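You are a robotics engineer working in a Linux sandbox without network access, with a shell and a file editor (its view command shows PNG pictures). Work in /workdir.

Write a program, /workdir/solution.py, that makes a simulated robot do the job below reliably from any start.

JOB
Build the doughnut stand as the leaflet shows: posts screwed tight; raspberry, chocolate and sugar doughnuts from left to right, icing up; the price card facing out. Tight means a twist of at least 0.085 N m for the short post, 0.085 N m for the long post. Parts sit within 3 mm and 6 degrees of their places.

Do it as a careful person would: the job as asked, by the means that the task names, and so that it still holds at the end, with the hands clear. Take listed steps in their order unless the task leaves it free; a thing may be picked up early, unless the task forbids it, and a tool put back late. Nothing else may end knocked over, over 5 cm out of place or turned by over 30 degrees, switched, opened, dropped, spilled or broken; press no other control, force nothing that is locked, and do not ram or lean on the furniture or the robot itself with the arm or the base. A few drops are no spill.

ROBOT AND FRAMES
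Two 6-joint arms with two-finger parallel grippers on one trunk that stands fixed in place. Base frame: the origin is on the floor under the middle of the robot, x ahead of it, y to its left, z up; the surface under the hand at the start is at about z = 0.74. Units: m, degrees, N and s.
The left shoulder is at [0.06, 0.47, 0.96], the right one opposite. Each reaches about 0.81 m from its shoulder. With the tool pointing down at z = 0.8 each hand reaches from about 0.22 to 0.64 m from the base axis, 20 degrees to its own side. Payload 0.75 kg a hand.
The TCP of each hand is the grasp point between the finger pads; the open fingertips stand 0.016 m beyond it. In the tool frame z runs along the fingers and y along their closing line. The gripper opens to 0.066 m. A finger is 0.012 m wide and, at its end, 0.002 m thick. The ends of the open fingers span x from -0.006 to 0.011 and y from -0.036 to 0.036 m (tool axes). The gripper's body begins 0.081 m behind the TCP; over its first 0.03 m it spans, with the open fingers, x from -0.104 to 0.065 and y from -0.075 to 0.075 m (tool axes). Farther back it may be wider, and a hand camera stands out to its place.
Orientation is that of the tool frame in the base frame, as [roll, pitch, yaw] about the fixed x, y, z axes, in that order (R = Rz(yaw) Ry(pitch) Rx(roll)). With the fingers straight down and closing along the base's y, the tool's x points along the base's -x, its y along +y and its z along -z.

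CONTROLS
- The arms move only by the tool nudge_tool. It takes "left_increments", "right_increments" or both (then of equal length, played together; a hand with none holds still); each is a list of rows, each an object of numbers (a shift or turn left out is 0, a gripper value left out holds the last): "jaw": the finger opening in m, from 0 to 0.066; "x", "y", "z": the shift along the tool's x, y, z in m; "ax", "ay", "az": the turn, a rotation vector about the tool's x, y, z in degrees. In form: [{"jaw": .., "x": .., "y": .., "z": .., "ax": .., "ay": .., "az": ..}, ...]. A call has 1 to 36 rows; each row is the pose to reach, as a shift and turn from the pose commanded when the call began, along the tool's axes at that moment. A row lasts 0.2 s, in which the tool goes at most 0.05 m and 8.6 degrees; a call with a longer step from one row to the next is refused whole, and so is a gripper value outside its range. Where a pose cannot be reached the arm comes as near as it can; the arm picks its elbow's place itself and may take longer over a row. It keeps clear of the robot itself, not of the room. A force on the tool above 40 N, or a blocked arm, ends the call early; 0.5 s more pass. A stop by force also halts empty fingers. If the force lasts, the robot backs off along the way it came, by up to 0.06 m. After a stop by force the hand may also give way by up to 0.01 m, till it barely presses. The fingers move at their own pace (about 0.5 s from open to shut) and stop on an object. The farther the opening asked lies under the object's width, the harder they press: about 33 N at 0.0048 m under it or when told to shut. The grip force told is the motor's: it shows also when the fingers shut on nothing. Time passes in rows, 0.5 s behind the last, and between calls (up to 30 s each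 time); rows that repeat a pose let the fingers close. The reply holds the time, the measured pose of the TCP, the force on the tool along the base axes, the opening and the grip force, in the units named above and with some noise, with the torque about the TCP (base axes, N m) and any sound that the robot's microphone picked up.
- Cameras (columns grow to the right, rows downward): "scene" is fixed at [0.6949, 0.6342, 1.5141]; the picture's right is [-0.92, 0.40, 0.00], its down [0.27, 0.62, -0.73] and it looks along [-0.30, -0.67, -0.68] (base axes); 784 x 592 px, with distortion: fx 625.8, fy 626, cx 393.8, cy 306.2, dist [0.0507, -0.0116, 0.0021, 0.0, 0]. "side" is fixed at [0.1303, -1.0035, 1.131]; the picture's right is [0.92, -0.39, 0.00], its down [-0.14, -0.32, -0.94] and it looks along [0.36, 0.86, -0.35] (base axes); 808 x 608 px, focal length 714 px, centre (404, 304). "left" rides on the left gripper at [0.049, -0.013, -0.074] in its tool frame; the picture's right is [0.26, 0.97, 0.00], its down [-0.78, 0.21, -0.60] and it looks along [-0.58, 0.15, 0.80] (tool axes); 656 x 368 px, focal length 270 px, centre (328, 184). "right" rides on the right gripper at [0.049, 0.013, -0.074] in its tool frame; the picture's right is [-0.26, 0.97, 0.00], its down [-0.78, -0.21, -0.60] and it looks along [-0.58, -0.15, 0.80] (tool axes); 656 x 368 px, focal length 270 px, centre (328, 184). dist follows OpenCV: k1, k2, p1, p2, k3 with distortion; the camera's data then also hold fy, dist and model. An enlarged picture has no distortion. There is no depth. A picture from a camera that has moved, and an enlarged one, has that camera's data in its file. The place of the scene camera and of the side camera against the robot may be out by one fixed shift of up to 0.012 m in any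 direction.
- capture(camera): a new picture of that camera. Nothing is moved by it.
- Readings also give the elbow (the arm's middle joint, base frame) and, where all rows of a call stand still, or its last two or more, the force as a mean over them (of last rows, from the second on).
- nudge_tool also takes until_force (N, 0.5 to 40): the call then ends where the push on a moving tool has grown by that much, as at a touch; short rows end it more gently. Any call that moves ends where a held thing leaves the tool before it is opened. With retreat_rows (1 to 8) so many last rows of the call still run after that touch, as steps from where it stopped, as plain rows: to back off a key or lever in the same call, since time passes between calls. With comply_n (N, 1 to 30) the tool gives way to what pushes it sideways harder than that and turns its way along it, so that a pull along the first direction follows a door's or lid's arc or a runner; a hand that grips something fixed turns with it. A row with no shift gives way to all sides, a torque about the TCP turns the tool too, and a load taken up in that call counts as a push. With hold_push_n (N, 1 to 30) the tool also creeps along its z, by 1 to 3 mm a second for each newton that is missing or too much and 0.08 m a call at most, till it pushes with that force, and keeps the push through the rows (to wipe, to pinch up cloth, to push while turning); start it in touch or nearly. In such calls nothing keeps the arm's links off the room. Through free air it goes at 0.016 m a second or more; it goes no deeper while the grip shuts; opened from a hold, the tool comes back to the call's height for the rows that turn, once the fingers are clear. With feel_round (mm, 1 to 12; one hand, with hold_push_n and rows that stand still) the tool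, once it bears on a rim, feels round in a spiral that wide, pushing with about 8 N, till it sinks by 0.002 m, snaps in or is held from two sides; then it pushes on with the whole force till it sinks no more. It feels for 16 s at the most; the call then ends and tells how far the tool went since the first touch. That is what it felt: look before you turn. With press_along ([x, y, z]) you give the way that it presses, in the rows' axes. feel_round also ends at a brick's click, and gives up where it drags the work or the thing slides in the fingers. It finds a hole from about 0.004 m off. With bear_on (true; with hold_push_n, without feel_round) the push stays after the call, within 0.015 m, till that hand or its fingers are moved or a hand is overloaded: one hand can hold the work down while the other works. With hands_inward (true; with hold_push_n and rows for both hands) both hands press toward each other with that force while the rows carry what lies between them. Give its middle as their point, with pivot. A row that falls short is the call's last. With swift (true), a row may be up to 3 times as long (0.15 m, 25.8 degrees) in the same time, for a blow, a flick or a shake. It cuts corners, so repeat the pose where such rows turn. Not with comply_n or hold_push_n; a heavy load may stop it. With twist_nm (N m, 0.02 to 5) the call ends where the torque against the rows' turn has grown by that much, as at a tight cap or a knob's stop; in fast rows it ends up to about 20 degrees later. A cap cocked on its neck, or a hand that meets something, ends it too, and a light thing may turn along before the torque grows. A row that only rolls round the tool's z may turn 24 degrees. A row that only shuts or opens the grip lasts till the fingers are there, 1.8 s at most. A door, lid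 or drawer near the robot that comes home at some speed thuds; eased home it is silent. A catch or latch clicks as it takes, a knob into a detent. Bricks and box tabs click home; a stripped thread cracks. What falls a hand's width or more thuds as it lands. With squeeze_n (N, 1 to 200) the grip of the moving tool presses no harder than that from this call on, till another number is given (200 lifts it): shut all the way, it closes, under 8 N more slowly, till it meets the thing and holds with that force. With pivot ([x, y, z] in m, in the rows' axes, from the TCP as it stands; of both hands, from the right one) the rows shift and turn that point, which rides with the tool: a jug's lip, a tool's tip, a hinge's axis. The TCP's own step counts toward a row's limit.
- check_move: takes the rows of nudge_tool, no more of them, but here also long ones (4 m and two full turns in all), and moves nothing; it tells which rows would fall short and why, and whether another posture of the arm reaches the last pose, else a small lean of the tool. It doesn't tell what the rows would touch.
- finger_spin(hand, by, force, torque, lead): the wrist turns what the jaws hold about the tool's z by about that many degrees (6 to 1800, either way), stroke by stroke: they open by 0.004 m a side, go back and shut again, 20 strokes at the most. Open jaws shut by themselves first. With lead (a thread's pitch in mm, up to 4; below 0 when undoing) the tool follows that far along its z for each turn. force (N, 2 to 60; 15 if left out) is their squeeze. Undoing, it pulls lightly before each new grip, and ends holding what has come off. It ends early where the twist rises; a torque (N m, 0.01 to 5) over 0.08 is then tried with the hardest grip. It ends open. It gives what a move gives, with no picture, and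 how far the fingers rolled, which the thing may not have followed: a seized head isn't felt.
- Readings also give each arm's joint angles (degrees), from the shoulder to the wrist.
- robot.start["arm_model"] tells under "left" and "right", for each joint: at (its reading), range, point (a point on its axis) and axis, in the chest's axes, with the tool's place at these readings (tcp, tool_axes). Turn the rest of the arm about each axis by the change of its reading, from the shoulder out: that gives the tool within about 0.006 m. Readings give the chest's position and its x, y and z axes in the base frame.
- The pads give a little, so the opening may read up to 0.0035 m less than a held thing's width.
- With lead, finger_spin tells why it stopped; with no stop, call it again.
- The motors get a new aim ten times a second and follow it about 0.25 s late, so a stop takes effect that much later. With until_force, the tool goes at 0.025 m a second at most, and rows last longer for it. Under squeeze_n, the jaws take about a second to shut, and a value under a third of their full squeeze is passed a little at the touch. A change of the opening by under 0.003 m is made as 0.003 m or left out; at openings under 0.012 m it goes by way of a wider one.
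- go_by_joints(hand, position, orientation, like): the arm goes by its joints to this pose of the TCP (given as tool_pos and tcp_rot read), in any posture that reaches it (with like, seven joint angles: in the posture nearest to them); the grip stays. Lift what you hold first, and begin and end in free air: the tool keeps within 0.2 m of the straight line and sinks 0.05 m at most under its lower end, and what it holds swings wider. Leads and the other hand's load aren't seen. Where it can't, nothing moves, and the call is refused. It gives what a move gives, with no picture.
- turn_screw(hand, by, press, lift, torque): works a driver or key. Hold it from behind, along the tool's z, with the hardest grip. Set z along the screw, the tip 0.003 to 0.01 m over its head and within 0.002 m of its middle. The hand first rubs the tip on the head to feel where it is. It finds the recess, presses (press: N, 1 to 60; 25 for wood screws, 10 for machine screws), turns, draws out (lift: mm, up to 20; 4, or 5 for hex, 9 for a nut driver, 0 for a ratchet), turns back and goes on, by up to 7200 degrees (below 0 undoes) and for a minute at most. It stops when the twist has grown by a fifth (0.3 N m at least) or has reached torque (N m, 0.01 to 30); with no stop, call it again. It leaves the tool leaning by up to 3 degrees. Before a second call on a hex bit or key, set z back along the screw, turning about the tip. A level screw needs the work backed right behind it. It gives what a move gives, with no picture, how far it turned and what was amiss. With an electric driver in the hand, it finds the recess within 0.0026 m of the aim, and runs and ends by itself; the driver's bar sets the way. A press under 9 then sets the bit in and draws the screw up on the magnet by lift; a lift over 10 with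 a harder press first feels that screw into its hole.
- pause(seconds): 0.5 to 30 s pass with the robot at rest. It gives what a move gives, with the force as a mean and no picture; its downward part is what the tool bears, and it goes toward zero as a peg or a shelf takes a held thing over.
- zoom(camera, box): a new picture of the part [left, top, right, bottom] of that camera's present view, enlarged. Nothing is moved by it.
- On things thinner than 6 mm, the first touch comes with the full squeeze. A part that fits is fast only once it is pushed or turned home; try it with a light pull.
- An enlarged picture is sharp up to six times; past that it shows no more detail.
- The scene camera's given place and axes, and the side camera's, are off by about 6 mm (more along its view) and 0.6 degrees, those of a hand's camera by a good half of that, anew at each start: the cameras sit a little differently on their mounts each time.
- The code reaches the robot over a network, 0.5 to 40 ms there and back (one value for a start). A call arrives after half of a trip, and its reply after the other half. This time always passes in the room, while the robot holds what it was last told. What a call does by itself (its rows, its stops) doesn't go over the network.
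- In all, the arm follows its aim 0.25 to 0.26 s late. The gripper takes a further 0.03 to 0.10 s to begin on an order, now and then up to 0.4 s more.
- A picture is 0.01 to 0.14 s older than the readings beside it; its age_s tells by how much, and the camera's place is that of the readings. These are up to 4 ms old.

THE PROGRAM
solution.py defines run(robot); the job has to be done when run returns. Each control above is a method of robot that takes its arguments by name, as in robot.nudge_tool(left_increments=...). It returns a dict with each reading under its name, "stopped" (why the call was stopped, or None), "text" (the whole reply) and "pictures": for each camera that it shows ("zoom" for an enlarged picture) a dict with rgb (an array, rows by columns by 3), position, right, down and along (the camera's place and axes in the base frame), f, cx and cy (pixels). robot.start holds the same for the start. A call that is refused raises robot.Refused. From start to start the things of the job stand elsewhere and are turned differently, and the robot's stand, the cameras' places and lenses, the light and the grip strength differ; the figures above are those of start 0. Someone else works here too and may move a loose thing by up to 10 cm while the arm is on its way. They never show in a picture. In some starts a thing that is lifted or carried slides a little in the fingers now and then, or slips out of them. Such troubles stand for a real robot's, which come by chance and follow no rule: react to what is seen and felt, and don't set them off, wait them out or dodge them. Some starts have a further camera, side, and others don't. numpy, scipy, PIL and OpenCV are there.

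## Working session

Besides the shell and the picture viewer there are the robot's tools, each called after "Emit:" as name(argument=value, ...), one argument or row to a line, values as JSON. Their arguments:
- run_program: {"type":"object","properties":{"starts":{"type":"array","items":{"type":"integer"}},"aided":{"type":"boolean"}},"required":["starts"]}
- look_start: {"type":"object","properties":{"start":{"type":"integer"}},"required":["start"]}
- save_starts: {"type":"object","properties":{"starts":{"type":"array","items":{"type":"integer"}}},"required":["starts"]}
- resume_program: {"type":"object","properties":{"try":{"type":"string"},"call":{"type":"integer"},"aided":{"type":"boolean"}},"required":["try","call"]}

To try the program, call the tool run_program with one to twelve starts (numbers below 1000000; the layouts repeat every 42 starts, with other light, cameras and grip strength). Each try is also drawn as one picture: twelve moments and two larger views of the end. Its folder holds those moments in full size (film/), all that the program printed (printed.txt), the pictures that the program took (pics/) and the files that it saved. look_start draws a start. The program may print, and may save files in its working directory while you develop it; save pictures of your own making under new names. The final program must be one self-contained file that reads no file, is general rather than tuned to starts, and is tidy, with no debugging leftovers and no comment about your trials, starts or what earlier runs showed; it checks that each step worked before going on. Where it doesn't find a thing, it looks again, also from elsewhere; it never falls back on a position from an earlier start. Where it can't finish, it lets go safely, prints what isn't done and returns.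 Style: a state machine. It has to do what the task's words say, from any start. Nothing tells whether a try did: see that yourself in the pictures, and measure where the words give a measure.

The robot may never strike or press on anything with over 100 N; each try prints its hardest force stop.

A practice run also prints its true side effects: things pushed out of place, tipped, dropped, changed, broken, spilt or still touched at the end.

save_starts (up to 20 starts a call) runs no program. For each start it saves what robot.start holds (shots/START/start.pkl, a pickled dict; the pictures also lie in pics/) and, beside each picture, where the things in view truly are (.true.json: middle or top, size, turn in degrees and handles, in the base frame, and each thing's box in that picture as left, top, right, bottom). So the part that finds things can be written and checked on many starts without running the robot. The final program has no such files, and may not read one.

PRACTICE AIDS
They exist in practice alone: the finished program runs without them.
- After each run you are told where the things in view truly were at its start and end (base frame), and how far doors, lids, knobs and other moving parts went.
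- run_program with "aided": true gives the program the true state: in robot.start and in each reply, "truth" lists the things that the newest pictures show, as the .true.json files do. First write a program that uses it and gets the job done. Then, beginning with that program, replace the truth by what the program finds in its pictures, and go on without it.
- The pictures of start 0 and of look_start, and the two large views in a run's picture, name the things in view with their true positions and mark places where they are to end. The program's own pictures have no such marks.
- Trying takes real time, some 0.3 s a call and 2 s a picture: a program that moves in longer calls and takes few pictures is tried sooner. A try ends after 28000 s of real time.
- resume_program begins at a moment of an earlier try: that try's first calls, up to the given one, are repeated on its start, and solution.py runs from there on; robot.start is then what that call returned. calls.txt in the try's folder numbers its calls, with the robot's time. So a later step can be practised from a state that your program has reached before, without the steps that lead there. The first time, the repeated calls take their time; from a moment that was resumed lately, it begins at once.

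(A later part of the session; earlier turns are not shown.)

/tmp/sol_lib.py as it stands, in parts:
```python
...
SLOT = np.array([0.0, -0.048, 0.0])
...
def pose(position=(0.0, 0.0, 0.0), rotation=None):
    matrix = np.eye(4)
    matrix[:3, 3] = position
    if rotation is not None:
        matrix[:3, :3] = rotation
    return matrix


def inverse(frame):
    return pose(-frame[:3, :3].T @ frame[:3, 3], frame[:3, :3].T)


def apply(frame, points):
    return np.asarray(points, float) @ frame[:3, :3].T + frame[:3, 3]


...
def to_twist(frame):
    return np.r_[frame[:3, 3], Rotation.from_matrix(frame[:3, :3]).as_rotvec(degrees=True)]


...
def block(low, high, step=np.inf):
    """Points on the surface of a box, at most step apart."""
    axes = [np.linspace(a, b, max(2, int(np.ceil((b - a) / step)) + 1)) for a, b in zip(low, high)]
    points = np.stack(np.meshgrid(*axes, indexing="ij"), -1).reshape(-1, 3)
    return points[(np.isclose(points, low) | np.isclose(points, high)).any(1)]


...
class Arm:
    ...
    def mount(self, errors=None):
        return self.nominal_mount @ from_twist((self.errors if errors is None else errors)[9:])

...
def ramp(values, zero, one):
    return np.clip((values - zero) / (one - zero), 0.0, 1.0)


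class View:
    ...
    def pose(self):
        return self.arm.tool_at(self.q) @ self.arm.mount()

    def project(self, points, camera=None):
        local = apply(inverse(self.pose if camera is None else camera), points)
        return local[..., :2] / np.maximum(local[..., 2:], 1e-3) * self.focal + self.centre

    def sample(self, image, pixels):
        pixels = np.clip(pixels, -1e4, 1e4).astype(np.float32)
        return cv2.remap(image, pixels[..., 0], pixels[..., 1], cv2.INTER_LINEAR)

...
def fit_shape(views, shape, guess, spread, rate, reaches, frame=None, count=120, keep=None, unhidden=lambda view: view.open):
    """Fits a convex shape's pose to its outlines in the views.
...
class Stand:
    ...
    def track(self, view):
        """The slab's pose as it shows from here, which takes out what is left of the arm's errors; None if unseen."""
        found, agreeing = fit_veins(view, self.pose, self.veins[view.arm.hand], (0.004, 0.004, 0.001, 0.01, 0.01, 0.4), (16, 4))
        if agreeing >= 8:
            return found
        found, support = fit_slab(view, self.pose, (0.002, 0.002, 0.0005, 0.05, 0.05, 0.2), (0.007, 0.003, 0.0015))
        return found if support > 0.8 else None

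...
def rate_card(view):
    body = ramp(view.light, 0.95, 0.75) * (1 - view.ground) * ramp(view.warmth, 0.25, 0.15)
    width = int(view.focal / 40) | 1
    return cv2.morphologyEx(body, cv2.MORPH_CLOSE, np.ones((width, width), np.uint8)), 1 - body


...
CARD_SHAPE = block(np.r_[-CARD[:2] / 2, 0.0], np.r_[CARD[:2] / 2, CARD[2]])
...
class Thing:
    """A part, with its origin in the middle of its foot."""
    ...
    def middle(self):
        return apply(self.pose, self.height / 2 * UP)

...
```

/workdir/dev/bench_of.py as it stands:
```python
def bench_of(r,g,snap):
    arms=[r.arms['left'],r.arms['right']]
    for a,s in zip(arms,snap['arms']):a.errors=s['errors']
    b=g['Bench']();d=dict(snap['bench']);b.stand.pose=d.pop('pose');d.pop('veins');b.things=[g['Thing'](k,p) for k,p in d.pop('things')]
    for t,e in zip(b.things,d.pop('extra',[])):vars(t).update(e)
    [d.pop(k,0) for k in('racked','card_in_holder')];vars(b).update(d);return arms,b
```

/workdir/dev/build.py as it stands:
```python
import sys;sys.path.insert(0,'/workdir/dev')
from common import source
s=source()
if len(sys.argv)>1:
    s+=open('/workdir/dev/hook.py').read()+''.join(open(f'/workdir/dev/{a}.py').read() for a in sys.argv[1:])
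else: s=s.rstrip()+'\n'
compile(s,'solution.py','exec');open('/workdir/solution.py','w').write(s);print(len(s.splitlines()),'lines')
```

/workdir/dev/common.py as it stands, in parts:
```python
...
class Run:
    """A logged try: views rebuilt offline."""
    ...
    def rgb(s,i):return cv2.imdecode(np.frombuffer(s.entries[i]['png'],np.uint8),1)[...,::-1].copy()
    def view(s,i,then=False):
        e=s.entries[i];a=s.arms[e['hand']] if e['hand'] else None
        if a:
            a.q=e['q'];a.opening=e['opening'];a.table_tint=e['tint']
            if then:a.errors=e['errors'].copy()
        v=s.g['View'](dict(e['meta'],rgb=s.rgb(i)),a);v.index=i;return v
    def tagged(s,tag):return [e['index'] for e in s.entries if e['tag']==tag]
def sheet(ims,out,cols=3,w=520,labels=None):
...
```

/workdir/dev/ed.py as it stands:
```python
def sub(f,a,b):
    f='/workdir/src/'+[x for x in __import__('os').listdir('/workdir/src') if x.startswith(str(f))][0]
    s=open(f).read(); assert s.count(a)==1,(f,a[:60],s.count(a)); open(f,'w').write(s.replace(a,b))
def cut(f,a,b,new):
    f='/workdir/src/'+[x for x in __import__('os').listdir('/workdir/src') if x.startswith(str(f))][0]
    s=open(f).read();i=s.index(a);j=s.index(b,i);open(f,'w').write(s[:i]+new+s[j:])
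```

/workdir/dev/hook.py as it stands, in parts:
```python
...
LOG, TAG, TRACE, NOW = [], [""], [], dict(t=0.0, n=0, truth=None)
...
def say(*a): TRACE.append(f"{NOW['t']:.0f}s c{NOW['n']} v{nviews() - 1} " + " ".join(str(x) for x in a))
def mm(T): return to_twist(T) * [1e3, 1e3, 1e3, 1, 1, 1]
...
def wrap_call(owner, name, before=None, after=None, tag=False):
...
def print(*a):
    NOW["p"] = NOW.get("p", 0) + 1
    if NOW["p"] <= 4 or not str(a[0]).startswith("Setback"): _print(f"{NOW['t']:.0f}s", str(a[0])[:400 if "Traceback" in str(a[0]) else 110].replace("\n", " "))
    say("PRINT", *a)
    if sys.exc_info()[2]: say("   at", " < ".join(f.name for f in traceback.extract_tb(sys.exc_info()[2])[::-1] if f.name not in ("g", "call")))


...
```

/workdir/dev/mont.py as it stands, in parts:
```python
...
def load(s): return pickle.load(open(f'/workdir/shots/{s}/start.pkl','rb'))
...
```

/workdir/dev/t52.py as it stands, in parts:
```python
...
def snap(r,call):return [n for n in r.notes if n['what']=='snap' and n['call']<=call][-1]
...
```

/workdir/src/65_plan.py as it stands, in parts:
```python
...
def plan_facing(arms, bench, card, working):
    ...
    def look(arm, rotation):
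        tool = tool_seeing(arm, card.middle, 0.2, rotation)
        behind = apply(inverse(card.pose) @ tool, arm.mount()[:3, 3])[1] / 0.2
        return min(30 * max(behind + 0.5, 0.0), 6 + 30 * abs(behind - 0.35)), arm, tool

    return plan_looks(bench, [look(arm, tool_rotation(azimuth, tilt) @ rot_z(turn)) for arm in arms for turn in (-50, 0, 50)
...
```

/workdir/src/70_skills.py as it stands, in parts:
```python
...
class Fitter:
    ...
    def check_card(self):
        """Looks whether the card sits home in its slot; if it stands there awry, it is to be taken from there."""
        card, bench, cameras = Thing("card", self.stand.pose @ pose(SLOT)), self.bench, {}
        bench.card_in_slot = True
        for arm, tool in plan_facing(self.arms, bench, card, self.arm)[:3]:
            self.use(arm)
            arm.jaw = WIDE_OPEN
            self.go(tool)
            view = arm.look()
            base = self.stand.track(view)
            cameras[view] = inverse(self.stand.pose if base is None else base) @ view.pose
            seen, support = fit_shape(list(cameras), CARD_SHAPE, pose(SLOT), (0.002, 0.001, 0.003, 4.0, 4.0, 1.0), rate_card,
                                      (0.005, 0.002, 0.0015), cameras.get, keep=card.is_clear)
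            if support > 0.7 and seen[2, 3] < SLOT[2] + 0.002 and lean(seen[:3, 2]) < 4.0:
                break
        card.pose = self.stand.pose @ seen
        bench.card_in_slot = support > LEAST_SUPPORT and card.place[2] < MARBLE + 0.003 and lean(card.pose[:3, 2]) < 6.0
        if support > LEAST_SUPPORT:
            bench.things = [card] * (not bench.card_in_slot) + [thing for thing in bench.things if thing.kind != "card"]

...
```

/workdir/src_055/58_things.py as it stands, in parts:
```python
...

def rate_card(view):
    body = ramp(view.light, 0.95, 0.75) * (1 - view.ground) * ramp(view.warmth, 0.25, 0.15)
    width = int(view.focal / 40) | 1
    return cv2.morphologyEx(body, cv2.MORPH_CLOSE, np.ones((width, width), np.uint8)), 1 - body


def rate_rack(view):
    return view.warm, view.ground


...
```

```bash
cd /workdir/dev; cat > e.py <<'E'
from ed import *
sub(70,'''        bench.card_in_slot = True
        for arm, tool in plan_facing''','''        seen, support, bench.card_in_slot = pose(SLOT), 0.0, True
        for arm, tool in plan_facing''')
E
python3 e.py; sed -n 120,200p hook.py | cut -c1-260; cd ..; python3 dev/resume.py 055_start93 997; cat dev/resume.py
```

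```text
    robot.start = dict(robot.start, pictures={h: robot.capture(camera=h)["pictures"][h] for h in ("left", "right")})
    job = Job(robot); f, b = job.fitter, job.bench
    d = dict(snap["bench"])
    b.stand.pose, b.stand.veins = d.pop("pose"), {h: v.astype(np.float32) for h, v in d.pop("veins").items()}
    b.things = [Thing(k, p) for k, p in d.pop("things")]
    for t, e in zip(b.things, d.pop("extra", [])): vars(t).update(e)
    d.pop('racked', 0); d.pop('card_in_holder', 0)
    vars(b).update(d)
    for a, s in zip(f.arms, snap["arms"]): vars(a).update(s); b.stand.tips[a] = None
    f.arm, f.thing, f.held = f.arms[snap["arm"]], snap["thing"] and Thing(*snap["thing"]), snap["held"]
    NOW["base"] = snap["call"]; job.surveys = 1
    note(what="bench", views=[], **state_of(b))
    return job


wrap_call(Job, "next_step", after=lambda r, j: (note(what="snap", state=r.name, **snapshot(j)), say("== call", NOW["n"] + NOW.get("base", 0), r.name)))


def full(robot):
    if "SNAP" in globals():
        job = restore(robot, SNAP); survey = job.states[State.SURVEY]
        def once():
            job.states[State.SURVEY] = survey
            return job.next_step()
        job.states[State.SURVEY] = once
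    else:
        job = Job(robot)
    try: job.work()
    finally: note(what="end", **state_of(job.bench))


run = dev_main(full)
wrap_call(Arm, "haul", after=lambda r, a, s: say("   hauled", a.tool[:3, 3] * 1e3, a.reply[a.hand + "_force"], a.opening))
wrap_call(Fitter, "put_aside", tag=True, before=lambda f: say("put_aside"))


def _stack(r, f, stud):
    t = None
    if r is not None and NOW["truth"]:
        p = f.stand.place(r.place) + 0.0105 * UP
        c = [x for x in NOW["truth"] if "dough" in x["name"] and np.linalg.norm(np.array(x["centre"]) - p) < 0.013]
        refs = [x["centre"][:2] for x in NOW["truth"] if ("disc" in x["name"] or "post" in x["name"]) and flat_distance(x["centre"], p) < 0.013]
        refs += [apply(pose(np.r_[x["centre"][:2], 0], rot_z(x["yaw"])), STUDS[stud])[:2] for x in NOW["truth"] if "base" in x["name"]]
        if c and refs: t = (np.array(c[0]["centre"][:2]) - np.mean(refs, 0)) * 1e3
    say("   stack", stud, len(f.bench.built[stud]) - 2, r and r.kind, r and (f.stand.pose[:3, :3] @ (r.place - STUDS[stud]))[:2] * 1e3, "true", t)
wrap_call(Fitter, "read_stack", tag=True, after=_stack)
wrap_call(Fitter, "retake_ring", tag=True, after=lambda r, f, *a: say("   retaken", r is not None, f.arm.hand, "tilt %.0f" % lean(f.arm.tool[:3, 2]), f.arm.opening))


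def true_near(p):
    c = sorted((x for x in NOW["truth"] or [] if "centre" in x), key=lambda x: np.linalg.norm(np.array(x["centre"]) - p))[:1]
    return c and {k: v for k, v in c[0].items() if k not in ("box", "handles", "boxes")}
wrap_call(Fitter, "study", tag=True, after=lambda r, f, t: (say("study", r, t.kind, t.middle * 1e3, "lean %.0f to %.0f" % (lean(t.pose[:3, 2]), heading(t.pose[:3, 2])), true_near(t.middle)), note(what="study", thing=t.kind, found=t.pose, ok=r)))
wrap_call(Bench, "seek", after=lambda r, b, k, v: (say("seek", k, [t.middle * 1e3 for t in r]), note(what="seek", thing=k, views=[x.index for x in v], **state_of(b))))
wrap_call(Bench, "read_posts", after=lambda r, b, a: say("posts", [t.kind for t in b.things if t.kind in POSTS], b.built))
wrap_call(Fitter, "check_card", tag=True, after=lambda r, f: say("card in slot", f.bench.card_in_slot))
wrap_call(Fitter, "search", tag=True)
resume at call 997 INSPECT 820 kB
# resume.py RUN CALL [experiments]: builds solution.py that goes on from the last snapshot at or before CALL
import sys,pickle,zlib,base64,glob;sys.path.insert(0,'/workdir/dev')
import numpy as np
from common import source
def build(snap,names):
    blob=base64.b64encode(zlib.compress(pickle.dumps(snap))).decode()
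    s=source()+open('/workdir/dev/hook.py').read()+f'\nimport zlib,base64\nSNAP=pickle.loads(zlib.decompress(base64.b64decode("{blob}")))\n'+''.join(open(f'/workdir/dev/{a}.py').read() for a in names)
    compile(s,'solution.py','exec');open('/workdir/solution.py','w').write(s);print('resume at call',snap['call'],snap.get('state'),len(s)//1000,'kB')
if __name__=='__main__':
    log=pickle.load(open(sorted(glob.glob(f'/workdir/runs/{sys.argv[1]}*'))[-1]+'/log.pkl','rb'))
    snap=[e for e in log if e.get('what')=='snap' and e['call']<=int(sys.argv[2])][-1]
    v=[e for e in log if e.get('what')=='bench'][-1]['veins'];v=v if isinstance(v,dict) else dict(left=v,right=v)
    snap['bench']['veins']={h:x.astype(np.float16) for h,x in v.items()}
    build(snap,sys.argv[3:])
```

```bash
cd /workdir; cat >> dev/hook.py <<'E'
wrap_call(None, "fit_shape", after=lambda r, views, shape, guess, *a, **k: TAG[0] == "check_card" and shape is CARD_SHAPE and say("card fit", len(views), mm(inverse(guess) @ r[0]), "s%.2f" % r[1]))
E
python3 dev/resume.py 055_start93 997
```

```text
resume at call 997 INSPECT 820 kB
```

Emit:
resume_program(
  try="055_start93",
  call=997,
  aided=true,
)

```text
start 93: the program ran to its end; ended at 1560 s after 19 calls; force stops 0; side effects: none; picture: runs/056_start93/film.png
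truly, at the start (base frame, m): marble stand base middle [0.459, 0.008, 0.762], turned 33.0 degrees; price card middle [0.436, 0.243, 0.775], turned -90.0 degrees; slate disc middle [0.525, 0.476, 0.744], turned 17.0 degrees; mini raspberry doughnut middle [0.398, -0.294, 0.756], turned 94.0 degrees; mini raspberry doughnut middle [0.594, -0.286, 0.756], turned -161.0 degrees; mini raspberry doughnut middle [0.296, -0.44, 0.754], turned 3.0 degrees; slate disc middle [0.34, 0.243, 0.744], turned -82.0 degrees; mini chocolate doughnut middle [0.313, -0.3, 0.756], turned -65.0 degrees; mini chocolate doughnut middle [0.477, -0.204, 0.756], turned 2.0 degrees; mini chocolate doughnut middle [0.488, -0.373, 0.756], turned 69.0 degrees; mini chocolate doughnut middle [0.392, -0.209, 0.756], turned 136.0 degrees; slate disc middle [0.455, 0.359, 0.744], turned -167.0 degrees; mini sugar doughnut middle [0.403, -0.379, 0.756], turned -157.0 degrees; mini sugar doughnut middle [0.66, -0.434, 0.75], turned -47.0 degrees; mini sugar doughnut middle [0.482, -0.289, 0.756], turned -23.0 degrees; short post middle [0.545, 0.324, 0.79], turned -90.0 degrees
truly, at the end (base frame, m): marble stand base middle [0.42, 0.101, 0.762], turned 14.0 degrees; price card middle [0.432, 0.055, 0.791], turned 14.0 degrees; slate disc middle [0.498, 0.143, 0.772], turned -59.0 degrees; mini raspberry doughnut middle [0.333, 0.102, 0.829], turned -161.0 degrees; mini raspberry doughnut middle [0.334, 0.102, 0.787], turned -115.0 degrees; mini raspberry doughnut middle [0.334, 0.101, 0.808], turned 172.0 degrees; slate disc middle [0.415, 0.123, 0.772], turned -128.0 degrees; mini chocolate doughnut middle [0.416, 0.123, 0.808], turned 10.0 degrees; mini chocolate doughnut middle [0.417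, 0.122, 0.829], turned 27.0 degrees; mini chocolate doughnut middle [0.416, 0.124, 0.85], turned 62.0 degrees; mini chocolate doughnut middle [0.416, 0.123, 0.787], turned -164.0 degrees; slate disc middle [0.333, 0.102, 0.772], turned 158.0 degrees; mini sugar doughnut middle [0.497, 0.143, 0.808], turned 179.0 degrees; mini sugar doughnut middle [0.498, 0.144, 0.829], turned -33.0 degrees; mini sugar doughnut middle [0.498, 0.143, 0.787], turned -37.0 degrees; short post middle [0.333, 0.102, 0.819], turned -152.0 degrees
1560s The doughnut stand is built.
calls 19 t 1560.2 views 7 cpu 4 MB 153
```

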